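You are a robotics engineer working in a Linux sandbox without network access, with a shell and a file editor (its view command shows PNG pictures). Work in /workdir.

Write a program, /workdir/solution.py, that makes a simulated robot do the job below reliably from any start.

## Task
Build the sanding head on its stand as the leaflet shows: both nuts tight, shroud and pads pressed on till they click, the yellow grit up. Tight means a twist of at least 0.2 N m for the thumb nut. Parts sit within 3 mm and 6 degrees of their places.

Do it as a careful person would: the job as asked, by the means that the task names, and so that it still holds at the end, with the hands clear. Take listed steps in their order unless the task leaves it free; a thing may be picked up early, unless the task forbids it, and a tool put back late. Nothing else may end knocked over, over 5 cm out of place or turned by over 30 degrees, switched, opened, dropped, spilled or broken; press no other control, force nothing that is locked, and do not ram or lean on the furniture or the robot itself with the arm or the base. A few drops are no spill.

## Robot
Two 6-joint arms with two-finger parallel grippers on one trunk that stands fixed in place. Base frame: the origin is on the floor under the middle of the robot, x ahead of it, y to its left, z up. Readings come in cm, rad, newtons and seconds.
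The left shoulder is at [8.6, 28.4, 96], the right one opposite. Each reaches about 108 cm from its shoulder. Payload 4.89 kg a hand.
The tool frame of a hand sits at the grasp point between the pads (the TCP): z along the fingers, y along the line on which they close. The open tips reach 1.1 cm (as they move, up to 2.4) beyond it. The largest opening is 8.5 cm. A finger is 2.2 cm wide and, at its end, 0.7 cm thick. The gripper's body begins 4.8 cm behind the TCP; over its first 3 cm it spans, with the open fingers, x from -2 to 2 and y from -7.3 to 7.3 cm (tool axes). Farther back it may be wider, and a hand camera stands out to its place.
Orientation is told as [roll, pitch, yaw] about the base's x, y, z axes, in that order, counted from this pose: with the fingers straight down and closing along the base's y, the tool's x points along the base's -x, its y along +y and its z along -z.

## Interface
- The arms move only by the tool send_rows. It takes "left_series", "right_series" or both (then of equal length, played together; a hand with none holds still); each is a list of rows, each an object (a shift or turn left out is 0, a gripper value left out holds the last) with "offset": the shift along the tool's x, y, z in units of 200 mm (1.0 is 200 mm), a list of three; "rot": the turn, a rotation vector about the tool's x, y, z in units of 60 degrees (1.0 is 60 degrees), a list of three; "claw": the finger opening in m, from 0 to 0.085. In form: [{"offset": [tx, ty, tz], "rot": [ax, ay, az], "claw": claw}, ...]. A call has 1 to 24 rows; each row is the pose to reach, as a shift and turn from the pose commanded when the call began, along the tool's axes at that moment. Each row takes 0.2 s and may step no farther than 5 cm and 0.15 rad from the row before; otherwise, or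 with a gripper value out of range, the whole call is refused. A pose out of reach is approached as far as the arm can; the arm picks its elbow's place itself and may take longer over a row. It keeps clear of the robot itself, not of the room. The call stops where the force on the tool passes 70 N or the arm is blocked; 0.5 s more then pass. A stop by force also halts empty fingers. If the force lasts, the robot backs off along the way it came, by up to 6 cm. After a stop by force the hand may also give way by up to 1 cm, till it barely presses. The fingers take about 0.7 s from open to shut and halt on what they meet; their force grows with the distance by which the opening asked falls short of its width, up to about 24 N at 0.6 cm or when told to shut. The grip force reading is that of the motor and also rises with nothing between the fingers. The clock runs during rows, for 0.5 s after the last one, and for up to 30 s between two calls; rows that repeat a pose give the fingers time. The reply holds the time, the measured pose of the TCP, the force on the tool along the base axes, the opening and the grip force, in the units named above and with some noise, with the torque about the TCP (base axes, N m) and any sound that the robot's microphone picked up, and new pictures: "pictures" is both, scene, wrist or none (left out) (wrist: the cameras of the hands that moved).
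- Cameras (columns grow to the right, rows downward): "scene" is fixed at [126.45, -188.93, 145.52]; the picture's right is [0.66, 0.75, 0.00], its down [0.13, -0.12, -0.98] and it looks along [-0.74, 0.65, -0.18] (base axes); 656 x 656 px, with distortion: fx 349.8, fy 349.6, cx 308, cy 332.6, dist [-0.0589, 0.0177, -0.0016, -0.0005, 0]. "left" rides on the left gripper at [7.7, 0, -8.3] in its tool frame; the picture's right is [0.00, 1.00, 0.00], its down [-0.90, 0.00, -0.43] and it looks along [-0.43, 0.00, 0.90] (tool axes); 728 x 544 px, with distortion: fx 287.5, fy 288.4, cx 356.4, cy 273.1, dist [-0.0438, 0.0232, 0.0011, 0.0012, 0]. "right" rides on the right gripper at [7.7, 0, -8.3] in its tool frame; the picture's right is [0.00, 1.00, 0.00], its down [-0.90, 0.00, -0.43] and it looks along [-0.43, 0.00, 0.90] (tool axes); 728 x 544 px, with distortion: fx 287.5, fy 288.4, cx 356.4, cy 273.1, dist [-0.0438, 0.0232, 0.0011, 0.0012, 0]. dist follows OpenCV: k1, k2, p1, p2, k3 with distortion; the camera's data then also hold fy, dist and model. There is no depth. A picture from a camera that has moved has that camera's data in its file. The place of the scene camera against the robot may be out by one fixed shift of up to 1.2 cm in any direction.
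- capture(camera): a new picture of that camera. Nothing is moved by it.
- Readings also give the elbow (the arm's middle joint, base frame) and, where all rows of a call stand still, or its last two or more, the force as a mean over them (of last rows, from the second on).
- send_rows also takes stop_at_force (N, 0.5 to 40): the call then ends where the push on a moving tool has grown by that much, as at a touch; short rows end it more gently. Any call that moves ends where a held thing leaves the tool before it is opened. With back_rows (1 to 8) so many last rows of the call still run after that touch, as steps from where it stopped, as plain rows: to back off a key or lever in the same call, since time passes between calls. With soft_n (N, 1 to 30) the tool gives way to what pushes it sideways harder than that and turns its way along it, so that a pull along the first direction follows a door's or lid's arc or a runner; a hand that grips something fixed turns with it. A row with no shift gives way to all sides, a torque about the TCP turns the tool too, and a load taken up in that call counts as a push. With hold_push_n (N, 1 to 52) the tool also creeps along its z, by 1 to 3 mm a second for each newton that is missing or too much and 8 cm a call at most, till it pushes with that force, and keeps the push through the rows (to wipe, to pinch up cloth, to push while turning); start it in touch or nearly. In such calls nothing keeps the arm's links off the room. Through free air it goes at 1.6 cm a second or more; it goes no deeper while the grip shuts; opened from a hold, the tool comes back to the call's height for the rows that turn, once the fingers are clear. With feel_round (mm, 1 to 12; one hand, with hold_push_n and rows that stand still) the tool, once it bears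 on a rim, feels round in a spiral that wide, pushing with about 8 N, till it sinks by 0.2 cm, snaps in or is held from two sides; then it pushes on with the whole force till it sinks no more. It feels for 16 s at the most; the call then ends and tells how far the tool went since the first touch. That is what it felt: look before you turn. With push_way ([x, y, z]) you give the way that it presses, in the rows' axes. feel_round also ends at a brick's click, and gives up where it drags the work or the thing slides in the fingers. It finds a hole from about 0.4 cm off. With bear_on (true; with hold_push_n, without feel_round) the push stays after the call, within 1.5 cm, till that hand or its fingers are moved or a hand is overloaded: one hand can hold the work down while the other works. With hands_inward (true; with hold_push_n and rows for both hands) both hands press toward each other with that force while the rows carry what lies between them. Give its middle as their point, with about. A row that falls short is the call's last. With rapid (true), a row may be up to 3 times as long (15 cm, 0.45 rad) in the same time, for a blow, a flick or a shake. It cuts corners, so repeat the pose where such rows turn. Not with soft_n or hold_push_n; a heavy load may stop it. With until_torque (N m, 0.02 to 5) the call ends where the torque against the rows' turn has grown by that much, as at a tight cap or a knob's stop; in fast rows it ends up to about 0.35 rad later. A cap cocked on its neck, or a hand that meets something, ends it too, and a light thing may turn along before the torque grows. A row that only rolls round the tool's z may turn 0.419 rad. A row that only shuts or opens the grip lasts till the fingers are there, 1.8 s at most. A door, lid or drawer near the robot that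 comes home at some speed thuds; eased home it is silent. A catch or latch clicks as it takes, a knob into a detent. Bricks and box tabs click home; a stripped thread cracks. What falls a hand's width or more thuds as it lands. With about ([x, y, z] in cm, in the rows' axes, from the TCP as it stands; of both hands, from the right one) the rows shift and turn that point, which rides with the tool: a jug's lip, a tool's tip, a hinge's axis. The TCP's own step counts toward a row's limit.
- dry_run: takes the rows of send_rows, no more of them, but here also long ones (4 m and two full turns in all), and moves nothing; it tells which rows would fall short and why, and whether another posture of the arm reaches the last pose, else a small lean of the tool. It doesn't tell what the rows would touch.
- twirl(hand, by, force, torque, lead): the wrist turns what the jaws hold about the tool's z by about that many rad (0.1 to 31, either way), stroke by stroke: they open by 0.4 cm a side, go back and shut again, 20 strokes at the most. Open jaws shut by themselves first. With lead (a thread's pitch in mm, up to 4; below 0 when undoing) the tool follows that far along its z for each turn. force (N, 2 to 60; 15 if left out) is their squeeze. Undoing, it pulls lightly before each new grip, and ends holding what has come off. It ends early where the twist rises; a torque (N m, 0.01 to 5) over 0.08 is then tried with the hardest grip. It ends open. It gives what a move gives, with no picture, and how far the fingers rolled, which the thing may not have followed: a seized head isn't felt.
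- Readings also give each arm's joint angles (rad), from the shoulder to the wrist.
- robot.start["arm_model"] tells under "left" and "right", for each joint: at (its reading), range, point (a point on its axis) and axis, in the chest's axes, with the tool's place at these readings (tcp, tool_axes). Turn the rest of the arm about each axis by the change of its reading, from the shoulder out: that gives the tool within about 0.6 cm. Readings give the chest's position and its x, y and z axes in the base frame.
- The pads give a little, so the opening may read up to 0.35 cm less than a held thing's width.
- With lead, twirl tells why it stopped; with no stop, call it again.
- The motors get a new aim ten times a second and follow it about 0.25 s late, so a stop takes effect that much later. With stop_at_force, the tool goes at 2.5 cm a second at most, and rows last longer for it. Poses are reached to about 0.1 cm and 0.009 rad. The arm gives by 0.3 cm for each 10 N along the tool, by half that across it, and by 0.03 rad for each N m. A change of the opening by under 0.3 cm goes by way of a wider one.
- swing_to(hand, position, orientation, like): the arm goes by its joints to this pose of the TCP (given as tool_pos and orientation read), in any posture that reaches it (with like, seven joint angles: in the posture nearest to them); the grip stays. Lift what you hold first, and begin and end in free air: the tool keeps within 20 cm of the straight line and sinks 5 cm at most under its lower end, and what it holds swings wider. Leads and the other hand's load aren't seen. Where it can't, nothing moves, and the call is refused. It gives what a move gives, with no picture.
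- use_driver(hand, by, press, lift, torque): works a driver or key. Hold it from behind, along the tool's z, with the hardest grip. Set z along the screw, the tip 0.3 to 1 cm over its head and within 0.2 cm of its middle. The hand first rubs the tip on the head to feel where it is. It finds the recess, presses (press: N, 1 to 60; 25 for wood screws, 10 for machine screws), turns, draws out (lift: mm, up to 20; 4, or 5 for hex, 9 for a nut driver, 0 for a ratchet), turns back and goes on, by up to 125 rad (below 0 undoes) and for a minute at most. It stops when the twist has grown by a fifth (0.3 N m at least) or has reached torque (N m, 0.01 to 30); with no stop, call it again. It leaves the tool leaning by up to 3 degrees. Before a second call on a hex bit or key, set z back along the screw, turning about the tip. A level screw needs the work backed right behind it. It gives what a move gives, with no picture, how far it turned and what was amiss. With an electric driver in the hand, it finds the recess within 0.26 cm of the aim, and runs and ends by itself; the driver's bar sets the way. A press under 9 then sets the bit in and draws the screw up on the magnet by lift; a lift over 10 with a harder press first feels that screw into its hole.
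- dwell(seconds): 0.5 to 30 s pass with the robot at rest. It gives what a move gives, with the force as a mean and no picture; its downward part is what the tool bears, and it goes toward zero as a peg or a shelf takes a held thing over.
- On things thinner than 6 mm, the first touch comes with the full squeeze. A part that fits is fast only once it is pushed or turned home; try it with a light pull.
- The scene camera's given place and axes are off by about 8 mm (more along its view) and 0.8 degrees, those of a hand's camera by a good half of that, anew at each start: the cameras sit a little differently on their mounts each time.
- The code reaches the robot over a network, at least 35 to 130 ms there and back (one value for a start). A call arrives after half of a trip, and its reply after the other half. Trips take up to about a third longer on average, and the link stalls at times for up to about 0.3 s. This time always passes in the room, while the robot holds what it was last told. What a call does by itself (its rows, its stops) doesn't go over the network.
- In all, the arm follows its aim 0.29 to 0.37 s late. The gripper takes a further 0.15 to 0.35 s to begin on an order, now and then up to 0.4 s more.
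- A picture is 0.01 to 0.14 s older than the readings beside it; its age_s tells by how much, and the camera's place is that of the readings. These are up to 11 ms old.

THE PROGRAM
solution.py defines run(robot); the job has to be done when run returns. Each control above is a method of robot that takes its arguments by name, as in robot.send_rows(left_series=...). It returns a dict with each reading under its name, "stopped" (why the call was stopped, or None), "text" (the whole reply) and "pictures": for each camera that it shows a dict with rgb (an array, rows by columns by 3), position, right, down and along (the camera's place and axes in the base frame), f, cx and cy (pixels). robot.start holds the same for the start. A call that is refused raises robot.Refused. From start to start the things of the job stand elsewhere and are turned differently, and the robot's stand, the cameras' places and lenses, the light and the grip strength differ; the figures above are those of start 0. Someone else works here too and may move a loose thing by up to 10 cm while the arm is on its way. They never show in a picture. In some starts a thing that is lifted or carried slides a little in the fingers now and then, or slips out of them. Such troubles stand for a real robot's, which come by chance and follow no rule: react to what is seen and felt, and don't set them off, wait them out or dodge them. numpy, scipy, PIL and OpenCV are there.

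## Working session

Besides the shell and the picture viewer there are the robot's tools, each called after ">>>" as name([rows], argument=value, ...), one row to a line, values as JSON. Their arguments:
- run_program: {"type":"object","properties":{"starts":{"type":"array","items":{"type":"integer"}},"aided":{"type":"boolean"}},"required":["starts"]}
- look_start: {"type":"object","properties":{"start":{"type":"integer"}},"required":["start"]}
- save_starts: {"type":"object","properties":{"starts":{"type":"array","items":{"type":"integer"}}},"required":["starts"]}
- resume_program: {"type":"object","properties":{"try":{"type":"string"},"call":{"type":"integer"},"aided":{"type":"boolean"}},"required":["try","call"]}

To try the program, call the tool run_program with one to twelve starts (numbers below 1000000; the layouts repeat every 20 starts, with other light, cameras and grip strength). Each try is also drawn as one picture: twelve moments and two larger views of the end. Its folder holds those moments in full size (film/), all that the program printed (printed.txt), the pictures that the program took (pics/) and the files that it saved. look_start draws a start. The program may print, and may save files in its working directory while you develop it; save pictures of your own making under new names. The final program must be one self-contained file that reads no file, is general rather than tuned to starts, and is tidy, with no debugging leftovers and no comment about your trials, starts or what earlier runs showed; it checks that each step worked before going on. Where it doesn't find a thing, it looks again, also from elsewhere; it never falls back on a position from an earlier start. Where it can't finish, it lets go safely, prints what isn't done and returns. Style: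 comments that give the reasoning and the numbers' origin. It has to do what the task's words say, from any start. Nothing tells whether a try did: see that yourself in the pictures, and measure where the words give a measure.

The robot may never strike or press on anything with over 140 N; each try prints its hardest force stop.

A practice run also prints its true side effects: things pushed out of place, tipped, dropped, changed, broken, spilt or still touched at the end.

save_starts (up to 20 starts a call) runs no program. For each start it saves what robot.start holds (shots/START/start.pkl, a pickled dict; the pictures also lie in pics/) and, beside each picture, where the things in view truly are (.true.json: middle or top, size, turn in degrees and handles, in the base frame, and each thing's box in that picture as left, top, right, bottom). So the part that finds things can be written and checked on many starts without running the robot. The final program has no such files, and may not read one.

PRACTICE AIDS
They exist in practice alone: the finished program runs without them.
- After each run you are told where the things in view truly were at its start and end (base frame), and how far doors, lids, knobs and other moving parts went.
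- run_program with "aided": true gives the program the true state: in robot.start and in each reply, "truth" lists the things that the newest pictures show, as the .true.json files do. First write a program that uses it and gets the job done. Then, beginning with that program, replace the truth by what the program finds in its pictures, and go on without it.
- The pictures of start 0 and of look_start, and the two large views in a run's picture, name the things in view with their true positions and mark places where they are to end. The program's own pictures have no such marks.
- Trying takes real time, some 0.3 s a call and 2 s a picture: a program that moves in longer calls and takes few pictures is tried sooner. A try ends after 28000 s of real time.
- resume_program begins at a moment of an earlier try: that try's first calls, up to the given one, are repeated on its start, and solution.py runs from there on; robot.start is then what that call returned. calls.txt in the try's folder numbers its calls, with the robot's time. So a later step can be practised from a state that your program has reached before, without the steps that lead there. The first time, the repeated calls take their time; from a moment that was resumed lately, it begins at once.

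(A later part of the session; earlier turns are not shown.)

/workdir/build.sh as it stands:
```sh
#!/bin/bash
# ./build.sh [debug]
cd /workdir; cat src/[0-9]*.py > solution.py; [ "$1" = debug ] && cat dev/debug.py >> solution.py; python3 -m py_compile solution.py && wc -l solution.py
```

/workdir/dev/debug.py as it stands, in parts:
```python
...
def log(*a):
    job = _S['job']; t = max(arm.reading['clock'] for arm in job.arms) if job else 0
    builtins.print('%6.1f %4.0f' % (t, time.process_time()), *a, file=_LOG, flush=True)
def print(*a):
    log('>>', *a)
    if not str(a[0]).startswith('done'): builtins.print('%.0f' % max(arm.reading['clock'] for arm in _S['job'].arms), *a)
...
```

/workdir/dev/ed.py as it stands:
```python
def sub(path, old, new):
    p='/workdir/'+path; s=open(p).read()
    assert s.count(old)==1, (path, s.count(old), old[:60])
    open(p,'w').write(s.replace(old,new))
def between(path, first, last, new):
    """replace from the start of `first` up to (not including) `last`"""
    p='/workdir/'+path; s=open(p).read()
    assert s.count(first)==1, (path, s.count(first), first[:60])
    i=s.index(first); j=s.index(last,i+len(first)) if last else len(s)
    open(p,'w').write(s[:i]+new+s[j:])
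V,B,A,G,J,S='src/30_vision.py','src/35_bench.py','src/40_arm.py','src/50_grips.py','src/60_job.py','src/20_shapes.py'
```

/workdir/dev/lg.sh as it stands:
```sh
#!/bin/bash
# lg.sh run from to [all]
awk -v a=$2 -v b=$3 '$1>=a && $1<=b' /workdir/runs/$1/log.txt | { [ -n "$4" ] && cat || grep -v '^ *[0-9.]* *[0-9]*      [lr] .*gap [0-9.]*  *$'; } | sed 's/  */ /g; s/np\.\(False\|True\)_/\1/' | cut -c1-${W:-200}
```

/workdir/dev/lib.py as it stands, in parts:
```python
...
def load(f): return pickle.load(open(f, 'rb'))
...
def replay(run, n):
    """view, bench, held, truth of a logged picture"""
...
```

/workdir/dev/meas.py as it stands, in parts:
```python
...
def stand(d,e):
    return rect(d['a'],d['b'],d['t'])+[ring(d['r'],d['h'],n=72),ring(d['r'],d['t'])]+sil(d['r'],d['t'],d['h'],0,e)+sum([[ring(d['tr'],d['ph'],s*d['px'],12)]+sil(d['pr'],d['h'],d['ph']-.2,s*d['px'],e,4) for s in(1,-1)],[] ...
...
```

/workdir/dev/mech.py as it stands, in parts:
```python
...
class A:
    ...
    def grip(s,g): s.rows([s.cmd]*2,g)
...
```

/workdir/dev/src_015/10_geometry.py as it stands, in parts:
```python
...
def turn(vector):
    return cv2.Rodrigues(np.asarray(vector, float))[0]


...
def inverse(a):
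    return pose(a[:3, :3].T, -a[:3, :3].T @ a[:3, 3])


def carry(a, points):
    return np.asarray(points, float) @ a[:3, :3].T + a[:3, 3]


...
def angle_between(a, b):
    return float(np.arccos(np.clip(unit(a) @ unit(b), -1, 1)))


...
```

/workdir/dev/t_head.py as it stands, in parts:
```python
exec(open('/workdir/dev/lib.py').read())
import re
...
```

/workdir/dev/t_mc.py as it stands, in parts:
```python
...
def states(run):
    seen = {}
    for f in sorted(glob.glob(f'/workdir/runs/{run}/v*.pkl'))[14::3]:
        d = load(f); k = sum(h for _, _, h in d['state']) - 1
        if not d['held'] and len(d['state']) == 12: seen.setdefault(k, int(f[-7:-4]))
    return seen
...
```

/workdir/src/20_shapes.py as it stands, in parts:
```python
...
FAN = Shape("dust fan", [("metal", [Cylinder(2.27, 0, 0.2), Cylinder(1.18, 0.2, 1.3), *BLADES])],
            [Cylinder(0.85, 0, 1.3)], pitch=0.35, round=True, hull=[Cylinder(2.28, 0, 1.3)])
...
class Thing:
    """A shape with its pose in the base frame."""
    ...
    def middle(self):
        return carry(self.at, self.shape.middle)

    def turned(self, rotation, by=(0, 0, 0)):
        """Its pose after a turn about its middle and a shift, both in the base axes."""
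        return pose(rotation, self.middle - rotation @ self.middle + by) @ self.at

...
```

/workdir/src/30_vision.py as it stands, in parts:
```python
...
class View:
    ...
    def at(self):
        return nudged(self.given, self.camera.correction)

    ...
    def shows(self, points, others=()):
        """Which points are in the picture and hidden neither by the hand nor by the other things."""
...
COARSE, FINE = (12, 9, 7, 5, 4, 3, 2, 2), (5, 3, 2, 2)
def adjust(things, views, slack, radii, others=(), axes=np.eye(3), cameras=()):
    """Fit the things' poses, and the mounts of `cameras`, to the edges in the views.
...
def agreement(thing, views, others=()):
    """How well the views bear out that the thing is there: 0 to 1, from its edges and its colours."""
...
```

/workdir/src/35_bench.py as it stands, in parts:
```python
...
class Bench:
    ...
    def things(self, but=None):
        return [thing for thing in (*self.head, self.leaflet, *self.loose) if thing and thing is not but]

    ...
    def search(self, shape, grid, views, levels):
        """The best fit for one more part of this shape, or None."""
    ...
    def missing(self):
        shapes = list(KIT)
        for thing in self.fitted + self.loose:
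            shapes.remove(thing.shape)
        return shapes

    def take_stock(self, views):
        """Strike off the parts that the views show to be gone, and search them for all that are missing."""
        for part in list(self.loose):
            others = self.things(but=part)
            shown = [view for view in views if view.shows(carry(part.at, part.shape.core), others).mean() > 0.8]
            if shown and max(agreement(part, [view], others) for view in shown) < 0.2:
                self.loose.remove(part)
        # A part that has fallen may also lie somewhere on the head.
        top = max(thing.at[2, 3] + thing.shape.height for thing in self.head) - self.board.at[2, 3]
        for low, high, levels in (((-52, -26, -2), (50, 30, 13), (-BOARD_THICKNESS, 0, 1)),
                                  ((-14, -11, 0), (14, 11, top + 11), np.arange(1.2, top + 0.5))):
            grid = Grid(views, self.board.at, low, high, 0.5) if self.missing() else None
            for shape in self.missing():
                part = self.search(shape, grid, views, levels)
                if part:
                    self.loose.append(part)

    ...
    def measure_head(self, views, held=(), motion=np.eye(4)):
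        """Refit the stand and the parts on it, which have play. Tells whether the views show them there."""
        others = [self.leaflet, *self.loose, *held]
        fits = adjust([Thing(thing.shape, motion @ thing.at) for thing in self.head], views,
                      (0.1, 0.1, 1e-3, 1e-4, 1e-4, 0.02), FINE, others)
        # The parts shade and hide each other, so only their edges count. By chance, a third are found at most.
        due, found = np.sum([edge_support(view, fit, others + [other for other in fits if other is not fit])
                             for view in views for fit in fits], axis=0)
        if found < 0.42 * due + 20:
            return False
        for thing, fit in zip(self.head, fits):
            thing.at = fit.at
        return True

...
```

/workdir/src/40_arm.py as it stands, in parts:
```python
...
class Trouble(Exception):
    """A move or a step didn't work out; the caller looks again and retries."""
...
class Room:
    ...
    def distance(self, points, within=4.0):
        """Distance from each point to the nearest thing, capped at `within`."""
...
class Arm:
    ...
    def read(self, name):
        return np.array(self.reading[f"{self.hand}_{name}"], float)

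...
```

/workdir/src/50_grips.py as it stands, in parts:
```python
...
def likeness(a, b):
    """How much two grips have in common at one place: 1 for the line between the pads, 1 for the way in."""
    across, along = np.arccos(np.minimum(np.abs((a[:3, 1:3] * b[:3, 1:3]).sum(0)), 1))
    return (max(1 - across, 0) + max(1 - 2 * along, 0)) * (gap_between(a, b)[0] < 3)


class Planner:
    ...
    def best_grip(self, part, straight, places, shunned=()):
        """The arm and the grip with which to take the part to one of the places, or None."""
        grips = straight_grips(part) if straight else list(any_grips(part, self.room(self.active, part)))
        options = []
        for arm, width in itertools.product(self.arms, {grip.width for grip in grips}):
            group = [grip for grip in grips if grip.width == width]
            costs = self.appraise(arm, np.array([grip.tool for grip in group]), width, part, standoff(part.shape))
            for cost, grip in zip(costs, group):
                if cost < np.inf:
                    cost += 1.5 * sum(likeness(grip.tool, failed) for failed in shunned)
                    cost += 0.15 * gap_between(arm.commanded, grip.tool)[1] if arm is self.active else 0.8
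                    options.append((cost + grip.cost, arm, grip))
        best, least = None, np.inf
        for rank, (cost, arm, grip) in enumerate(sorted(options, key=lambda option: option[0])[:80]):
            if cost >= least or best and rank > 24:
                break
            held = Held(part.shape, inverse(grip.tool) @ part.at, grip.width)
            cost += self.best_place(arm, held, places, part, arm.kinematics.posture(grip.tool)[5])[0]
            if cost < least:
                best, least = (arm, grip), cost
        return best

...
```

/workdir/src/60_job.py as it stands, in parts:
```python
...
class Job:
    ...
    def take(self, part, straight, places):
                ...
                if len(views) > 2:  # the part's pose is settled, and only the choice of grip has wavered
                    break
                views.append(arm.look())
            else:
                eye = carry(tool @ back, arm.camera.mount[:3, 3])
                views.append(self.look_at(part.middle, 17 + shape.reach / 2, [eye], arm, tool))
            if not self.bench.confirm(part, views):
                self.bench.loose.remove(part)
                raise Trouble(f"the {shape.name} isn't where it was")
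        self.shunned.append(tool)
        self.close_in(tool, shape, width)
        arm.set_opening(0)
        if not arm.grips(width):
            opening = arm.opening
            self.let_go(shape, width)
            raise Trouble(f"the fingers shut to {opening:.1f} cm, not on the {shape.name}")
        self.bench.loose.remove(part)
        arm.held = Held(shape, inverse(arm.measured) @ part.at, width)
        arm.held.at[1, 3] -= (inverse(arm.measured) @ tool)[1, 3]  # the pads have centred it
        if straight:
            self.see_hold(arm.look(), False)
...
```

```bash
cd /workdir && cat src/30_vision.py
```

```text
# ----------------------------------------------------------------------------------------------
# Pictures: colours, edges, and fitting shapes to them
# ----------------------------------------------------------------------------------------------

TINTS = ("wood", "metal", "dark", "slate", "navy", "yellow", "brass", "orange", "red", "glare", "unknown")
UNKNOWN = TINTS.index("unknown")
# How well each tint in a picture suits a surface of some colour; shade and glare shift them.
SUITS = {"metal": {"metal": 1, "glare": 1, "dark": 0.7, "slate": 0.5, "unknown": 0.4}, "dark": {"dark": 1, "metal": 0.3},
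         "brass": {"brass": 1, "glare": 0.9, "yellow": 0.6}, "yellow": {"yellow": 1, "glare": 0.5},
         "orange": {"orange": 1, "red": 0.4}, "red": {"red": 1, "dark": 0.6}, "slate": {"slate": 1},
         "navy": {"navy": 1, "dark": 0.5}, "paper": {**dict.fromkeys(TINTS[1:], 0.4), "metal": 1, "glare": 1}}


def suitability(*colours):
    return np.array([max(SUITS[colour].get(tint, 0) for colour in colours) for tint in TINTS], np.float32)


def camera_pose(picture):
    axes = np.c_[picture["right"], picture["down"], picture["along"]]
    return pose(Rotation.from_matrix(axes).as_matrix(), picture["position"])


class Camera:
    """A hand's camera: its mount as given, and what is learnt about its true seat and its colour cast."""

    def __init__(self, picture, tool):
        self.mount = inverse(tool) @ camera_pose(picture)
        self.correction = np.zeros(6)
        self.wood_hues = []


class View:
    """A picture with the state of the hand that took it."""

    def __init__(self, camera, picture, opening):
        self.camera, self.picture, self.hand = camera, picture, hand_at(opening)
        self.given = camera_pose(picture)
        self.tool = self.given @ inverse(camera.mount)
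        self.smooth = cv2.GaussianBlur(picture["rgb"].astype(np.float32), (0, 0), 0.7)
        self.size = np.array(self.smooth.shape[1::-1])
        self.tints = self._classify()
        self.covered = self.mask([Thing(self.hand, self.tool)], 15)  # the camera's mount may be off by 0.7 cm

    @property
    def at(self):
        return nudged(self.given, self.camera.correction)

    def ridges(self):
        """The strength of edges, for normals in eight directions, less that of edges across them."""
        right, down = (cv2.Sobel(self.smooth, cv2.CV_32F, *order, scale=1 / 8) for order in ((1, 0), (0, 1)))
        slopes = np.array([np.linalg.norm(np.cos(a) * right + np.sin(a) * down, axis=2) for a in np.arange(8) * np.pi / 8])
        strength = np.sqrt(np.clip(slopes - np.roll(slopes, 4, axis=0), 0, 25) / 25)
        return np.array([255 * cv2.GaussianBlur(layer, (0, 0), 0.8) for layer in strength], np.uint8)

    def _classify(self):
        """Each pixel's tint, from its log colour ratios against those of the bench's wood.

        That takes out the light and the camera's cast. Against wood, grey lies at (-0.1, 0.26),
        slate at (-0.18, 0.37), navy at (-0.1, 0.6), grit at (0.07, -0.27), brass at (0.15, -0.75),
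        the buffers' orange at (0.4, -0.65) and the pad's red at (0.6, 0).
        """
        light = np.log(self.smooth + 8)
        hue = light[..., ::2] - light[..., 1:2]
        # The wood is the warmest hue that fills a good part of the picture; floor and paper are cooler.
        sample = hue[::3, ::3].reshape(-1, 2)
        counts, reds, blues = np.histogram2d(*sample.T, bins=(50, 80), range=((-0.1, 0.4), (-0.8, 0)))
        counts = ndimage.uniform_filter(ndimage.gaussian_filter(counts, 1), 7) * 49 / len(sample)
        peaks = np.argwhere((counts == ndimage.maximum_filter(counts, 11)) & (counts >= min(0.06, counts.max())))
        peak = peaks[peaks[:, 1].argmin()]
        self.camera.wood_hues.append((reds[peak[0]] + 0.005, blues[peak[1]] + 0.005))
        red, blue = np.moveaxis(hue - np.median(self.camera.wood_hues, axis=0), -1, 0)
        wood = (np.abs(red) < 0.04) & (np.abs(blue) < 0.08)
        bright = light[..., 1] - np.median(light[..., 1][wood] if wood.any() else light[..., 1])
        warmth, strength = np.degrees(np.arctan2(red, -blue)), np.hypot(red, blue)
        rules = {"glare": self.smooth[..., :2].min(2) > 246, "red": (red > 0.2) & (warmth > 55),
                 "orange": (strength > 0.25) & (warmth > 19) & (warmth <= 55),
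                 "brass": blue < -0.4, "yellow": blue < -0.15, "navy": blue > 0.46,
                 "slate": (blue > 0.3) & (red < -0.14), "dark": (bright < -0.55) & (blue > 0.08) | (bright < -1.2),
                 "metal": blue > 0.09}
        tints = np.select(list(rules.values()), [TINTS.index(name) for name in rules], 0).astype(np.uint8)
        # Beyond the bench's outline, bare metal can't be told from the grey floor.
        bench = np.zeros_like(tints)
        top = cv2.findNonZero(cv2.morphologyEx((wood & (bright > -0.6)).astype(np.uint8), cv2.MORPH_OPEN, np.ones((9, 9))))
        if top is not None:
            cv2.fillConvexPoly(bench, cv2.convexHull(top), 1)
        tints[(bench == 0) & (tints == TINTS.index("metal"))] = UNKNOWN
        return tints

    def mask(self, things, border):
        """The pixels that these things cover, and `border` more all round."""
        mask = np.zeros(self.tints.shape, np.uint8)
        for thing in things:
            for solid in thing.shape.hull:
                pixels, local = self.project(carry(thing.at, solid.surface(2 * thing.shape.pitch)))
                pixels = pixels[(local[:, 2] > 2) & (np.abs(pixels) < 2000).all(1)]
                if len(pixels) > 2:
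                    cv2.fillConvexPoly(mask, cv2.convexHull(pixels.astype(np.int32)), 1)
        return cv2.dilate(mask, np.ones((2 * border + 1, 2 * border + 1), np.uint8)) > 0

    def project(self, points):
        """Pixels of these points, and the points in the camera's frame."""
        local = carry(inverse(self.at), points)
        depth = np.maximum(local[:, 2], 0.1)
        x, y = local[:, 0] / depth, local[:, 1] / depth
        k1, k2, p1, p2, k3 = self.picture["dist"]
        r2 = np.minimum(x * x + y * y, 3.0)  # the lens's formula doesn't hold far outside the picture
        gain = 1 + r2 * (k1 + r2 * (k2 + r2 * k3))
        column = self.picture["f"] * (x * gain + 2 * p1 * x * y + p2 * (r2 + 2 * x * x)) + self.picture["cx"]
        row = self.picture["fy"] * (y * gain + p1 * (r2 + 2 * y * y) + 2 * p2 * x * y) + self.picture["cy"]
        return np.c_[column, row], local

    def rays(self, pixels):
        picture = self.picture
        matrix = np.array([[picture["f"], 0, picture["cx"]], [0, picture["fy"], picture["cy"]], [0, 0, 1]])
        flat = cv2.undistortPoints(pixels[:, None].astype(float), matrix, np.array(picture["dist"]))[:, 0]
        return np.c_[flat, np.ones(len(flat))] @ self.at[:3, :3].T

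    def lookup(self, image, pixels):
        column, row = np.moveaxis(np.clip(np.rint(pixels), 0, self.size - 1).astype(int), -1, 0)
        return image[row, column]

    def frames(self, pixels, local):
        return (local[:, 2] > 3) & (pixels > 2).all(1) & (pixels < self.size - 3).all(1)

    def shows(self, points, others=()):
        """Which points are in the picture and hidden neither by the hand nor by the other things."""
        pixels, local = self.project(points)
        seen = self.frames(pixels, local)
        eye = self.at[:3, 3]
        for thing in [Thing(self.hand, self.tool), *others]:
            if thing.shape is self.hand:
                test, grow = seen & self.lookup(self.covered, pixels), 0.1
            else:
                ways, offset = points - eye, thing.middle - eye
                aside = np.linalg.norm(np.cross(ways, offset), axis=1) / np.linalg.norm(ways, axis=1)
                test, grow = seen & (aside < thing.shape.reach), -0.04
            if test.any():
                back = inverse(thing.at)
                seen[test] = ~thing.shape.hides(carry(back, points[test]), carry(back, eye), grow)
        return seen


class Edges:
    """The edges of a thing that one view shows, each sample with the nearest fitting edge in the picture."""

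    def __init__(self, view, thing, others):
        self.view, self.shape = view, thing.shape
        samples = thing.shape.outline(carry(inverse(thing.at), view.at[:3, 3]))
        self.samples = samples[view.shows(carry(thing.at, samples[:, :3]), others)]
        self.suits = suitability(*thing.shape.colours)

    def match(self, at, radius):
        """Search `radius` pixels to either side of each sample."""
        view, points = self.view, self.samples[:, :3]
        pixels = view.project(carry(at, points))[0]
        along = (view.project(carry(at, points + 0.01 * self.samples[:, 3:6]))[0] - pixels) / 0.01
        stretch = np.linalg.norm(along, axis=1) + 1e-9
        along /= stretch[:, None]
        self.normals = np.c_[-along[:, 1], along[:, 0]]
        self.lengths = np.minimum(stretch * self.samples[:, 6], 8) * self.samples[:, 7]
        steps = np.arange(-radius - 1, radius + 1.01, 0.5)
        probes = pixels[:, None] + steps[:, None] * self.normals[:, None]
        profile = sum(cv2.remap(view.smooth, (probes + k * along[:, None]).astype(np.float32), None, cv2.INTER_CUBIC,
                                borderMode=cv2.BORDER_REPLICATE) for k in (-1, 0, 1)) / 3
        slope = np.linalg.norm(profile[:, 2:] - profile[:, :-2], axis=2)
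        before, peak, after = slope[:, :-2], slope[:, 1:-1], slope[:, 2:]
        # An edge of the thing has the thing's colour on one side at least. Beyond a slope of 20 grey
        # levels a pixel, a stronger edge is no likelier the right one; under 3 it is grain.
        sides = [self.suits[view.lookup(view.tints, probes[:, 2:-2] + k * self.normals[:, None])] for k in (-2, 2)]
        merit = ((peak >= before) & (peak > after) & (peak > 3)) * np.minimum(peak, 20) * (0.15 + np.maximum(*sides))
        best = np.arange(len(points)), (merit * np.exp(-(steps[2:-2] / radius) ** 2)).argmax(1)
        self.offsets = steps[2:-2][best[1]] + 0.25 * (before[best] - after[best]) / np.minimum(
            before[best] - 2 * peak[best] + after[best], -1e-6)
        self.trust = np.minimum(merit[best] / 12, 1)
        self.offsets[self.trust == 0] = 0
        self.targets = pixels + self.offsets[:, None] * self.normals

    def errors(self, at):
        """Errors in pixels, and their slopes by a shift of each point, in the camera's axes."""
        pixels, local = self.view.project(carry(at, self.samples[:, :3]))
        slopes = np.c_[self.normals, -(self.normals * local[:, :2]).sum(1) / local[:, 2]]
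        return ((pixels - self.targets) * self.normals).sum(1), slopes * self.view.picture["f"] / local[:, 2:], local


# How far a fit may move a thing from where it began: standard deviations of shift and turn.
FREE = (3, 3, 3, 0.5, 0.5, 0.5)
SLIDING = (3, 3, 1e-3, 1e-4, 1e-4, 0.5)
COARSE, FINE = (12, 9, 7, 5, 4, 3, 2, 2), (5, 3, 2, 2)


def adjust(things, views, slack, radii, others=(), axes=np.eye(3), cameras=()):
    """Fit the things' poses, and the mounts of `cameras`, to the edges in the views.

    `slack` holds in `axes` and about each thing's middle. Returns the fitted things.
    """
    fitted = [Thing(thing.shape, thing.at) for thing in things]
    spread = np.r_[np.broadcast_to(slack, (len(things), 6)).ravel(),
                   np.tile((0.6, 0.6, 0.6, 0.01, 0.01, 0.01), len(cameras))]
    state = np.r_[np.zeros(6 * len(things)), np.ravel([camera.correction for camera in cameras])]
    for index, radius in enumerate(radii):
        if index % 3 == 0:
            edges = [(i, Edges(view, thing, [*others, *fitted[:i], *fitted[i + 1:]]))
                     for i, thing in enumerate(fitted) for view in views]
            edges = [(i, edge) for i, edge in edges if len(edge.samples) > 3]
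        for i, edge in edges:
            edge.match(fitted[i].at, radius)
        for _ in range(2):
            normal, pull = np.diag(spread ** -2.0), -state / spread ** 2
            for i, edge in edges:
                errors, slopes, local = edge.errors(fitted[i].at)
                push = slopes @ edge.view.at[:3, :3].T @ axes
                arm = (carry(fitted[i].at, edge.samples[:, :3]) - fitted[i].middle) @ axes
                jacobian = np.zeros((len(errors), len(state)))
                jacobian[:, 6 * i:6 * i + 6] = np.c_[push, np.cross(arm, push)]
                if edge.view.camera in cameras:
                    first = 6 * (len(things) + cameras.index(edge.view.camera))
                    jacobian[:, first:first + 6] = -np.c_[slopes, np.cross(local, slopes)]
                # Each 8 pixels of edge count as one measurement, good to a quarter of the search radius.
                weights = edge.trust * edge.lengths / 8 / ((radius / 4) ** 2 + errors ** 2)
                normal += jacobian.T @ (jacobian * weights[:, None])
                pull -= jacobian.T @ (weights * errors)
            step = np.linalg.solve(normal, pull)
            state += step
            for i, thing in enumerate(fitted):
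                thing.at = thing.turned(turn(axes @ step[6 * i + 3:6 * i + 6]), axes @ step[6 * i:6 * i + 3])
            for i, camera in enumerate(cameras, len(things)):
                camera.correction = state[6 * i:6 * i + 6].copy()
    return fitted


def scan(thing, views, spread, others=(), axes=np.eye(3), tries=1500):
    """Search all round a rough pose for the one that lays the thing's edges best on those in the views.

    The edge fit alone would hang on the nearest edge. Poses are drawn within `spread`, and then
    ever more closely about the best of them.
    """
    random, seen = np.random.default_rng(0), []
    for view in views:
        edges = Edges(view, thing, others)
        if len(edges.samples) > 3:
            edges.match(thing.at, 2)
            picks = random.choice(len(edges.lengths), 90, p=edges.lengths / edges.lengths.sum())
            layers = np.rint(np.arctan2(*edges.normals[picks].T[::-1]) * 8 / np.pi).astype(int) % 8
            suits = 0.15 + cv2.dilate(edges.suits[view.tints], np.ones((5, 5)))
            seen.append((view, carry(thing.at, edges.samples[picks, :3]) - thing.middle, layers, suits))
    best = np.zeros((1, 6))
    for part in (1, 0.45, 0.2, 0.08):
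        steps = np.vstack([best, best[random.integers(len(best), size=tries)]
                           + part * random.uniform(-1, 1, (tries, 6)) * spread])
        turns = Rotation.from_rotvec(steps[:, 3:] @ axes.T).as_matrix()
        scores = np.zeros(len(steps))
        for view, arms, layers, suits in seen:
            points = arms @ turns.transpose(0, 2, 1) + (thing.middle + steps[:, :3] @ axes.T)[:, None]
            pixels = np.clip(np.rint(view.project(points.reshape(-1, 3))[0]), 0, view.size - 1).astype(int)
            columns, rows = pixels.T.reshape(2, len(steps), -1)
            scores += (view.ridges[layers, rows, columns] * suits[rows, columns]).sum(1)
        best = steps[np.argsort(-scores, kind="stable")[:20]]
    return Thing(thing.shape, thing.turned(turn(axes @ best[0, 3:]), axes @ best[0, :3]))


def colour_agreement(view, thing, others):
    """The share of the thing's pixels that have its colours, less a part of the share around it that do."""
    corners = view.project(carry(thing.at, thing.shape.skin))[0]
    border = 4 + 0.04 * np.ptp(corners, axis=0).max()
    low, high = np.maximum(corners.min(0) - border, 0), np.minimum(corners.max(0) + border, view.size - 1)
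    pixels = np.stack(np.meshgrid(*np.linspace(low, high, 36).T), -1).reshape(-1, 2)
    back, rays = inverse(thing.at), view.rays(pixels)
    depth, solid = thing.shape.cast(carry(back, view.at[:3, 3]), rays @ back[:3, :3].T)
    inside = solid >= 0
    if not inside.any():
        return 0.0
    around = ndimage.binary_dilation(inside.reshape(36, 36), iterations=3).ravel() & ~inside
    depth[~inside] = depth[inside].max() + 3
    seen = view.shows(view.at[:3, 3] + rays * depth[:, None], others)
    tints = view.lookup(view.tints, pixels)
    table = np.array([suitability(colour) for colour in thing.shape.colours])
    inside, around = inside & seen & (tints != UNKNOWN), around & seen & (tints != UNKNOWN)
    spill = table.max(0)[tints[around]].sum() / (around.sum() + 1)
    return table[solid[inside], tints[inside]].sum() / (inside.sum() + 1) - 0.4 * spill


def edge_support(view, thing, others):
    """How many pixels of the thing's edges the view should show, and how many it does show."""
    edges = Edges(view, thing, others)
    if len(edges.samples) <= 3:
        return 0.0, 0.0
    edges.match(thing.at, 2)
    return edges.lengths.sum(), np.sqrt(edges.trust) * np.exp(-(edges.offsets / 1.5) ** 2) @ edges.lengths


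def agreement(thing, views, others=()):
    """How well the views bear out that the thing is there: 0 to 1, from its edges and its colours."""
    total, score = 0.0, 0.0
    for view in views:
        due, found = edge_support(view, thing, others)
        if due:
            total, score = total + due, score + found * max(colour_agreement(view, thing, others), 0)
    return score / (total + 20)  # a few pixels of edge prove little


def best_views(thing, views, others=(), count=4):
    """The views that show most of the thing, and from differing sides."""
    points = carry(thing.at, thing.shape.core)
    sights = np.array([view.at[:3, 3] - thing.middle for view in views])
    worth = np.array([view.shows(points, others).mean() ** 2 for view in views]) / np.linalg.norm(sights, axis=1)
    chosen = []
    while len(chosen) < count and worth.max() > 0:
        best = worth.argmax()
        chosen.append(views[best])
        worth *= [min(0.3 + angle_between(sight, sights[best]), 1) for sight in sights]
        worth[best] = 0
    return chosen


class Grid:
    """A block of space as voxels, each with the pixel at which each view would show it."""

    def __init__(self, views, frame, low, high, pitch):
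        self.views, self.frame, self.low, self.pitch = views, frame, np.array(low, float), pitch
        self.counts = np.ceil((np.array(high) - self.low) / pitch).astype(int) + 1
        self.cells = np.indices(self.counts, np.int16).reshape(3, -1).T
        self.pixels = np.zeros((len(views), len(self.cells)), np.int32)
        for first in range(0, len(self.cells), 20000):  # in pieces, to spare memory
            piece = slice(first, first + 20000)
            points = carry(frame, self.low + pitch * self.cells[piece])
            for view, row in zip(views, self.pixels):
                pixels, local = view.project(points)
                row[piece] = np.where(view.frames(pixels, local), np.rint(pixels) @ (1, view.size[0]), 0)

    def poll(self, colours, others):
        """For each voxel, how many views show one of the colours there, and how many have a say.

        Pixels that the hand covers have none, nor have those that a known thing accounts for.
        """
        votes, seen = np.zeros((2, len(self.cells)), np.float32)
        for view, pixels in zip(self.views, self.pixels):
            free = ~view.covered.ravel()
            for thing in others:
                taken = np.flatnonzero(view.mask([thing], 3))
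                free[taken[suitability(*thing.shape.colours)[view.tints.flat[taken]] > 0]] = False
            free[0] = False  # stands for all that is outside the picture
            votes += (suitability(*colours)[view.tints].ravel() * free)[pixels]
            seen += free[pixels]
        return votes, seen

    def propose(self, shape, turns, levels, others=()):
        """Poses at which the shape's volume has its colours in the views, and its surroundings don't.

        It is tried in each of `turns`, standing on each of the heights `levels`. The result has a
        list of guesses for each likely place, the likeliest first.
        """
        votes, seen = self.poll(shape.marks, others)
        columns = (votes > 0.55 * (seen + 0.15)).reshape(self.counts).any(2)
        columns = ndimage.maximum_filter(columns, 2 * int(min(shape.reach, 3) / self.pitch) + 1).ravel()
        strides = np.array([self.counts[1] * self.counts[2], self.counts[2], 1])

        def share(cells, offsets):
            spots = np.clip(cells[:, None] + offsets, 0, self.counts - 1) @ strides
            return votes[spots].sum(1) / (seen[spots].sum(1) + 0.15 * len(offsets))

        found = []
        for rotation in turns:
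            inner, outer = (np.rint((points - shape.middle) @ rotation.T / self.pitch).astype(int)
                            for points in (shape.core, shape.halo(rotation)))
            rise = -((shape.skin - shape.middle) @ rotation.T)[:, 2].min()
            for level in levels:
                layer = min(int(round((level + rise - self.low[2]) / self.pitch)), self.counts[2] - 1)
                cells = self.cells[layer::self.counts[2]][columns]
                cells = cells[share(cells, inner[::8]) > 0.35]
                scores = share(cells, inner) - share(cells, outer)
                found += [(scores[i], rotation, self.low + self.pitch * cells[i])
                          for i in np.argsort(-scores)[:100] if scores[i] > 0.15]
        places = []
        for score, rotation, middle in sorted(found, key=lambda item: -item[0]):
            near = [place for place in places if np.linalg.norm(place[0][2] - middle) < 1.5 + 0.6 * shape.reach]
            if not near:
                places.append([(score, rotation, middle)])
                continue
            # At each place, the best two headings for each way up are worth a fit.
            rivals = [turned for _, turned, _ in near[0] if abs(turned[2, 2] - rotation[2, 2]) < 0.1]
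            if len(rivals) < 2 and all(np.trace(turned.T @ rotation) < 2.8 for turned in rivals):
                near[0].append((score, rotation, middle))
        return [[Thing(shape, self.frame @ pose(rotation, middle - rotation @ shape.middle), score)
                 for score, rotation, middle in place] for place in places]


def rest_turns(shape):
    """The ways in which a part may lie: upright, on its side or upside down, at headings 15 degrees apart."""
    headings = [turn(UP * angle) for angle in np.arange(24) * np.pi / 12]
    on_end = headings[:1 if shape.round else 12]
    turns = on_end + [heading @ turn([np.pi / 2, 0, 0]) for heading in headings[:12 if shape.either_way else 24]]
    if shape.round:  # short enough to lean steeply on the board's edge
        turns += [heading @ turn([np.pi / 4, 0, 0]) for heading in headings[::2]]
    return turns if shape.either_way else turns + [heading @ turn([np.pi, 0, 0]) for heading in on_end]


def best_of(things):
    return max(things, key=lambda thing: thing.quality, default=None)


def rated(thing, views, others):
    shown = max((view.shows(carry(thing.at, thing.shape.core), others).mean() for view in views), default=0)
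    thing.quality = agreement(thing, views, others) * min(1.4 * shown, 1)
    return thing


def settle(guess, views, others, slack=FREE, axes=np.eye(3)):
    """Fit one thing from a guess, and rate the result."""
    # The search begins as wide as a guess may be off, but not so wide that it meets the far side's edge.
    thing, = adjust([guess], views, slack, np.geomspace(np.clip(1.5 * guess.shape.reach, 3, 10), 2, 7), others, axes)
    return rated(thing, views, others)


def recognise(guess, views, others, spread=(1, 1, 0.8, 0.3, 0.3, 0.27), slack=FREE, axes=np.eye(3)):
    """Fit one thing from a rough guess: directly, and by way of a scan."""
    views = best_views(guess, views, others, 3)
    direct = settle(guess, views, others, slack, axes)
    scanned, = adjust([scan(guess, views, spread, others, axes)], views, slack, FINE, others, axes)
    # Where the two are as good, the direct fit has the better claim: it has stayed nearer to the guess.
    return scanned if rated(scanned, views, others).quality > 1.04 * direct.quality else direct
```

```bash
cd /workdir && cat > dev/drift.py <<'E'
import glob, re, sys, numpy as np
for f in sorted(sum((glob.glob(f'/workdir/runs/{r}_start*/log.txt') for r in sys.argv[1:]), [])):
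    last = None; out = []
    for l in open(f):
        m = re.search(r'head (?:np\.)?True.*motor \[([^\]]*)\]', l)
        if m: last = np.array(m.group(1).split(), float)
        if l.split()[2:3] == ['insert'] and last is not None: out.append('%.2f' % np.hypot(*last[:2]))
    print(f.split('/')[-2], ' '.join(out))
E
python3 dev/drift.py 016 017 018
```

```text
016_start1 0.08 0.01 0.04 0.02 0.07 0.10
016_start10 0.07 0.11 0.10 0.09 0.14 0.02
016_start14 0.16 0.13 0.16 0.14 0.15 0.11
016_start2 0.12 0.03 0.05 0.06 0.05 0.09
016_start3 0.09 0.04 0.03 0.05 0.07 0.05
016_start4 0.05 0.09 0.09 0.07 0.15 0.38
016_start9 0.03 0.05 0.02 0.04 0.06 0.06
017_start12 0.13 0.09 0.04 0.04 0.10 0.09
017_start15 0.13 0.05 0.14 0.16 0.26 0.30
017_start16 0.06 0.12 0.10 0.12 0.08 0.13
017_start17 0.10 0.07 0.10 0.10 0.05 0.09
017_start18 0.12 0.03 0.11 0.11 0.18 0.13
017_start19 0.08 0.02 0.09 0.03 0.12 0.12
017_start6 0.10 0.10 0.05 0.08 0.07 0.09
018_start120 0.01 0.10 0.11 0.10 0.14 0.14
018_start121 0.05 0.06 0.08 0.09 0.10 0.09
018_start122 0.14 0.08 0.12 0.13 0.12 0.11
018_start123 
018_start124 0.10 0.10 0.10 0.09 0.30 0.33 0.34
018_start125 0.13 0.14 0.06 0.05 0.09 0.08
018_start126 0.15 0.15 0.17 0.16 0.15 0.17
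```

```bash
cd /workdir && python3 - <<'E'
exec(open('dev/ed.py').read())
sub(V, '''def adjust(things, views, slack, radii, others=(), axes=np.eye(3), cameras=()):
    """Fit the things' poses, and the mounts of `cameras`, to the edges in the views.

    `slack` holds in `axes` and about each thing's middle. Returns the fitted things.
    """
    fitted = [Thing(thing.shape, thing.at) for thing in things]
''', '''def adjust(things, views, slack, radii, others=(), axes=np.eye(3), cameras=(), bodies=None):
    """Fit the things' poses, and the mounts of `cameras`, to the edges in the views.

    `slack` holds in `axes` and about each thing's middle. If fewer rigid `bodies` are given than
    there are things, the last body takes all the rest along. Returns the fitted things.
    """
    fitted = [Thing(thing.shape, thing.at) for thing in things]
    leaders = np.minimum(np.arange(len(things)), (bodies or len(things)) - 1)
''')
sub(V, '''                arm = (carry(fitted[i].at, edge.samples[:, :3]) - fitted[i].middle) @ axes
                jacobian = np.zeros((len(errors), len(state)))
                jacobian[:, 6 * i:6 * i + 6] = np.c_[push, np.cross(arm, push)]
''', '''                arm = (carry(fitted[i].at, edge.samples[:, :3]) - fitted[leaders[i]].middle) @ axes
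                jacobian = np.zeros((len(errors), len(state)))
                jacobian[:, 6 * leaders[i]:6 * leaders[i] + 6] = np.c_[push, np.cross(arm, push)]
''')
sub(V, '''            for i, thing in enumerate(fitted):
                thing.at = thing.turned(turn(axes @ step[6 * i + 3:6 * i + 6]), axes @ step[6 * i:6 * i + 3])
''', '''            motions = [thing.turned(turn(axes @ by[3:]), axes @ by[:3]) @ inverse(thing.at)
                       for thing, by in zip(fitted, step.reshape(-1, 6))]
            for thing, leader in zip(fitted, leaders):
                thing.at = motions[leader] @ thing.at
''')
sub(B, '''        others = [self.leaflet, *self.loose, *held]
        fits = adjust([Thing(thing.shape, motion @ thing.at) for thing in self.head], views,
                      (0.1, 0.1, 1e-3, 1e-4, 1e-4, 0.02), FINE, others)
''', '''        others = [self.leaflet, *self.loose, *held]
        # By the time that the fan hides the motor's top, the nuts have made one body of all but the stand.
        clamped = any(part.shape is FAN for part in self.fitted)
        fits = adjust([Thing(thing.shape, motion @ thing.at) for thing in self.head], views,
                      (0.1, 0.1, 1e-3, 1e-4, 1e-4, 0.02), FINE, others, bodies=2 if clamped else None)
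''')
E
cat > dev/t_neigh.py <<'E'
exec(open('/workdir/dev/lib.py').read())
rows = []
for run in sys.argv[1:]:
    for n in range(14, len(glob.glob(f'/workdir/runs/{run}/v*.pkl')) + 1):
        v, B, held, tr = replay(run, n)
        if B is None or held: continue
        for p in B.loose:
            others = B.things(but=p); sh = v.shows(carry(p.at, p.shape.core), others).mean()
            if sh < 0.5: continue
            ts = [t for t in tr if t['name'] == p.shape.name]
            err = min([np.linalg.norm(p.middle - t['centre']) for t in ts] or [99])
            d = np.linalg.norm(v.at[:3, 3] - p.middle); off = np.degrees(angle_between(p.middle - v.at[:3, 3], v.at[:3, 2]))
            rows.append((run, n, p.shape.name, sh, d, off, err, agreement(p, [v], others)))
pickle.dump(rows, open('/tmp/neigh_%s.pkl' % sys.argv[1], 'wb'))
E
(python3 dev/t_neigh.py 018_start123 018_start120 018_start121 018_start122 017_start16 017_start17 &  python3 dev/t_neigh.py 018_start124 018_start125 018_start126 017_start18 017_start19 017_start15; wait); python3 - <<'E'
import pickle, glob, numpy as np
R = sum((pickle.load(open(f,'rb')) for f in glob.glob('/tmp/neigh_*.pkl')), [])
good = [r for r in R if r[6] < 0.5]; bad = [r for r in R if 0.5 <= r[6] < 99]
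print(len(good), len(bad))
for lo, hi in ((.5,.65),(.65,.8),(.8,1.01)):
  for d0, d1 in ((0,25),(25,35),(35,50),(50,200)):
    a = np.array([r[7] for r in good if lo <= r[3] < hi and d0 <= r[4] < d1])
    if len(a): print(lo, d0, len(a), np.percentile(a, [0, 1, 5, 25, 50]).round(2))
for r in bad: print(r[:3], np.round(r[3:], 2))
E
```

```text
1645 38
0.5 0 40 [0.39 0.39 0.4  0.45 0.51]
0.5 25 60 [0.2  0.21 0.42 0.55 0.63]
0.5 35 40 [0.31 0.32 0.36 0.55 0.61]
0.5 50 2 [0.37 0.38 0.39 0.44 0.5 ]
0.65 0 31 [0.18 0.21 0.3  0.51 0.61]
0.65 25 53 [0.22 0.23 0.24 0.42 0.6 ]
0.65 35 35 [0.34 0.34 0.45 0.56 0.66]
0.65 50 3 [0.58 0.58 0.58 0.6  0.62]
0.8 0 490 [0.18 0.29 0.39 0.56 0.65]
0.8 25 488 [0.03 0.15 0.42 0.56 0.66]
0.8 35 386 [0.15 0.36 0.47 0.61 0.68]
0.8 50 17 [0.3  0.31 0.36 0.52 0.58]
('018_start123', 19, 'rubber buffer') [ 1.   24.51 16.21  0.54  0.24]
('018_start123', 20, 'rubber buffer') [ 1.   24.39 16.57  0.54  0.25]
('018_start123', 21, 'rubber buffer') [ 1.   24.42 16.78  0.54  0.31]
('018_start123', 22, 'air motor') [1.000e+00 1.484e+01 3.141e+01 3.020e+00 1.000e-02]
('018_start123', 23, 'air motor') [ 0.98 17.22 39.98  3.02  0.04]
('018_start123', 24, 'air motor') [9.200e-01 1.741e+01 4.088e+01 3.020e+00 1.000e-02]
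('018_start123', 25, 'air motor') [ 0.98 17.23 39.8   3.02  0.04]
('018_start123', 26, 'air motor') [9.200e-01 1.748e+01 4.099e+01 3.020e+00 1.000e-02]
('018_start123', 27, 'air motor') [9.800e-01 1.721e+01 3.976e+01 3.020e+00 3.000e-02]
('018_start123', 28, 'air motor') [9.200e-01 1.746e+01 4.102e+01 3.020e+00 1.000e-02]
('018_start123', 29, 'air motor') [ 0.98 17.18 39.37  3.02  0.04]
('018_start123', 30, 'air motor') [9.200e-01 1.746e+01 4.076e+01 3.020e+00 1.000e-02]
('018_start123', 31, 'air motor') [ 0.98 17.11 39.75  3.02  0.04]
('018_start123', 32, 'air motor') [9.200e-01 1.741e+01 4.093e+01 3.020e+00 1.000e-02]
('018_start123', 33, 'air motor') [9.800e-01 1.718e+01 4.010e+01 3.020e+00 4.000e-02]
('018_start123', 34, 'air motor') [9.200e-01 1.751e+01 4.074e+01 3.020e+00 1.000e-02]
('018_start123', 35, 'air motor') [ 0.96 17.14 39.5   3.02  0.04]
('018_start123', 36, 'air motor') [9.200e-01 1.747e+01 4.098e+01 3.020e+00 1.000e-02]
('018_start123', 37, 'air motor') [ 0.96 17.27 39.17  3.02  0.04]
('018_start123', 38, 'air motor') [9.400e-01 1.740e+01 4.065e+01 3.020e+00 1.000e-02]
('018_start123', 39, 'air motor') [9.800e-01 1.718e+01 3.973e+01 3.020e+00 3.000e-02]
('018_start123', 40, 'air motor') [9.200e-01 1.741e+01 4.100e+01 3.020e+00 1.000e-02]
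('018_start123', 41, 'air motor') [9.800e-01 1.716e+01 3.983e+01 3.020e+00 3.000e-02]
('018_start120', 17, 'dust shroud') [ 1.   25.35 14.53  0.61  0.13]
('018_start120', 18, 'dust shroud') [ 1.   25.37 14.64  0.61  0.35]
('018_start120', 19, 'dust shroud') [ 1.   25.25 14.76  0.61  0.1 ]
('018_start120', 64, 'dust fan') [ 1.   16.7   1.82  9.65  0.  ]
('017_start16', 24, 'rubber buffer') [ 1.   16.32  2.63  6.47  0.  ]
('017_start17', 14, 'dust shroud') [1.000e+00 1.831e+01 1.565e+01 5.260e+00 1.000e-02]
('017_start17', 20, 'air motor') [ 1.   24.78 15.17  1.2   0.13]
('017_start17', 21, 'air motor') [ 1.   24.79 15.54  1.2   0.19]
('017_start17', 22, 'air motor') [ 1.   24.83 15.38  1.2   0.13]
('017_start18', 24, 'air motor') [ 1.   24.59 12.87  1.22  0.13]
('017_start18', 25, 'air motor') [ 1.   24.76 12.69  1.22  0.14]
('017_start18', 26, 'air motor') [ 1.   24.65 12.77  1.22  0.15]
('017_start15', 20, 'dust shroud') [ 1.   24.36 14.79  0.6   0.15]
('017_start15', 21, 'dust shroud') [ 1.   24.26 14.18  0.6   0.34]
('017_start15', 22, 'dust shroud') [ 1.   24.27 14.45  0.6   0.21]
```

```bash
cd /workdir && python3 - <<'E'
import pickle, glob, numpy as np
R = sum((pickle.load(open(f,'rb')) for f in glob.glob('/tmp/neigh_*.pkl')), [])
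for r in R:
    if r[6] < 0.5 and r[3] > .8 and r[7] < 0.22: print(r[:3], np.round(r[3:], 2))
E
python3 - <<'E'
exec(open('/workdir/dev/ed.py').read())
sub(B, '''    def take_stock(self, views):
        """Strike off the parts that the views show to be gone, and search them for all that are missing."""
        for part in list(self.loose):
            others = self.things(but=part)
            shown = [view for view in views if view.shows(carry(part.at, part.shape.core), others).mean() > 0.8]
            if shown and max(agreement(part, [view], others) for view in shown) < 0.2:
                self.loose.remove(part)
''', '''    def strike_off(self, views, least):
        """Drop the loose parts with whose places no view that shows them agrees to `least`. Returns those."""
        gone = []
        for part in self.loose:
            others = self.things(but=part)
            shown = [view for view in views if view.shows(carry(part.at, part.shape.core), others).mean() > 0.8]
            if shown and max(agreement(part, [view], others) for view in shown) < least:
                gone.append(part)
        self.loose = [part for part in self.loose if part not in gone]
        return gone

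    def take_stock(self, views):
        """Strike off the parts that the views don't bear out, and search them for all that are missing."""
        self.strike_off(views, 0.2)
''')
sub(J, '''                raise Trouble(f"the {shape.name} isn't where it was")
        self.shunned.append(tool)
''', '''                raise Trouble(f"the {shape.name} isn't where it was")
        for gone in self.bench.strike_off(views, 0.1):  # it may now be in the fingers' way
            raise Trouble(f"the {gone.shape.name} isn't where it was")
        self.shunned.append(tool)
''')
sub(G, '''                if cost < np.inf:
                    cost += 1.5 * sum(likeness(grip.tool, failed) for failed in shunned)
''', '''                failures = np.array([likeness(grip.tool, failed) for failed in shunned if cost < np.inf])
                if cost < np.inf and (failures > 1.8).sum() < 3:  # the same grip gets three tries
                    cost += 1.5 * failures.sum()
''')
E
./build.sh debug; dev/lg.sh 018_start122 85 135
```

```text
('018_start120', 51, 'thumb nut') [ 0.85 27.79 47.27  0.09  0.21]
('018_start121', 23, 'thumb nut') [ 1.   29.32 47.82  0.12  0.11]
('018_start121', 35, 'thumb nut') [ 1.   31.34 38.16  0.12  0.11]
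('018_start121', 36, 'thumb nut') [ 1.   32.94 32.08  0.12  0.15]
('018_start122', 19, 'rubber buffer') [ 0.92 21.16 52.17  0.16  0.18]
('018_start122', 26, 'rubber buffer') [ 1.   18.05 14.97  0.16  0.22]
('018_start125', 22, 'thumb nut') [ 1.   28.97 42.67  0.06  0.17]
('018_start125', 23, 'thumb nut') [ 1.   37.11 31.99  0.06  0.15]
('018_start125', 35, 'thumb nut') [ 1.   29.01 44.62  0.06  0.15]
('018_start125', 41, 'thumb nut') [ 1.   34.47 37.35  0.06  0.14]
('018_start125', 42, 'thumb nut') [ 1.   40.72 28.57  0.06  0.17]
('017_start18', 31, 'thumb nut') [ 1.   28.85 19.97  0.09  0.15]
2220 solution.py
 91.4 49 hold 16 adapter plate False q 0.89 mid [ 0.04 0.03 -0.51] axis [0.46 0.05] free [-0. -0. 0.01] [0.44 0.05] ERR [-0.12 0.04 -0.13] tilt 0.3/0 yaw 30.3/30.0
 91.4 49 lift
 93.8 49 line_up
 96.2 49 l 13 [] err [-4.63 4.48 1.19] z 84.98 F [-0.5 0.6 -0.9] T [ 0.01 -0.03 0.02] gap 0.0 STOP 9 (left hand): the held thing left the tool 
 96.2 49 >> trouble: the left hand didn't arrive: stopped in row 9 (left hand): the held thing left the tool; the commanded pose is now the measured one
 96.2 49 recover
 97.8 49 take_stock
 103.8 53 stock 3 missing [] [('plate', '0.66', '[-0.18 0.06 -0.1 ] tilt 0.0/0 yaw 10.9/11.0')]
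 103.8 53 take
 103.8 53 grip adapter plate straight ('left', 'w 5.0 lean 0 yaw -169')
 111.6 53 confirm adapter plate True 0.88 [20] ERR [-0.19 0.01 -0.1 ] tilt 0.0/0 yaw 10.9/11.0
 111.6 53 grip adapter plate straight ('left', 'w 5.0 lean 0 yaw -169')
 113.8 54 confirm adapter plate True 0.89 [20, 21] ERR [-0.16 0.03 -0.1 ] tilt 0.0/0 yaw 10.9/11.0
 113.8 54 grip adapter plate straight ('left', 'w 5.0 lean 0 yaw -169')
 123.4 54 hold 22 adapter plate False q 0.88 mid [-0.06 0.02 -0.49] axis [-0. -0.11] free [ 0. 0. -0.02] [ 0.04 -0.11] ERR [-0.14 0.03 -0.15] tilt 0.3/0 yaw 11.0/11.0
 123.4 54 lift
 125.7 54 line_up
 129.0 54 hold 23 adapter plate True q 0.75 mid [-0.04 0.02 -0.49] axis [-0.15 -0.09] free [ 0.01 0. -0.03] [-0.11 -0.07] ERR [-0.13 0.1 -0.12] tilt 0.1/0 yaw -45.0/-45.0
 129.0 54 head True [23] stand [-0.13 0.05 -0.05]
 129.0 54 insert
```

```bash
cd /workdir && python3 - <<'E'
exec(open('/workdir/dev/ed.py').read())
sub(B, '''    def strike_off(self, views, least):
        """Drop the loose parts with whose places no view that shows them agrees to `least`. Returns those."""
        gone = []
        for part in self.loose:
''', '''    def strike_off(self, parts, views, least):
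        """Drop the parts with whose places no view that shows them agrees to `least`. Returns those."""
        gone = []
        for part in parts:
''')
sub(B, "self.strike_off(views, 0.2)", "self.strike_off(self.loose, views, 0.2)")
sub(J, '''        for gone in self.bench.strike_off(views, 0.1):  # it may now be in the fingers' way
            raise Trouble(f"the {gone.shape.name} isn't where it was")
        self.shunned.append(tool)
''', '''        self.shunned.append(tool)
        # A part that has been moved by 10 cm from this near may now be in the fingers' way.
        neighbours = [other for other in self.bench.loose if other.distance(part.middle[None])[0] < 17]
        for gone in self.bench.strike_off(neighbours, views, 0.08):
            raise Trouble(f"the {gone.shape.name} isn't where it was")
''')
E
./build.sh debug
```

```text
2222 solution.py
```

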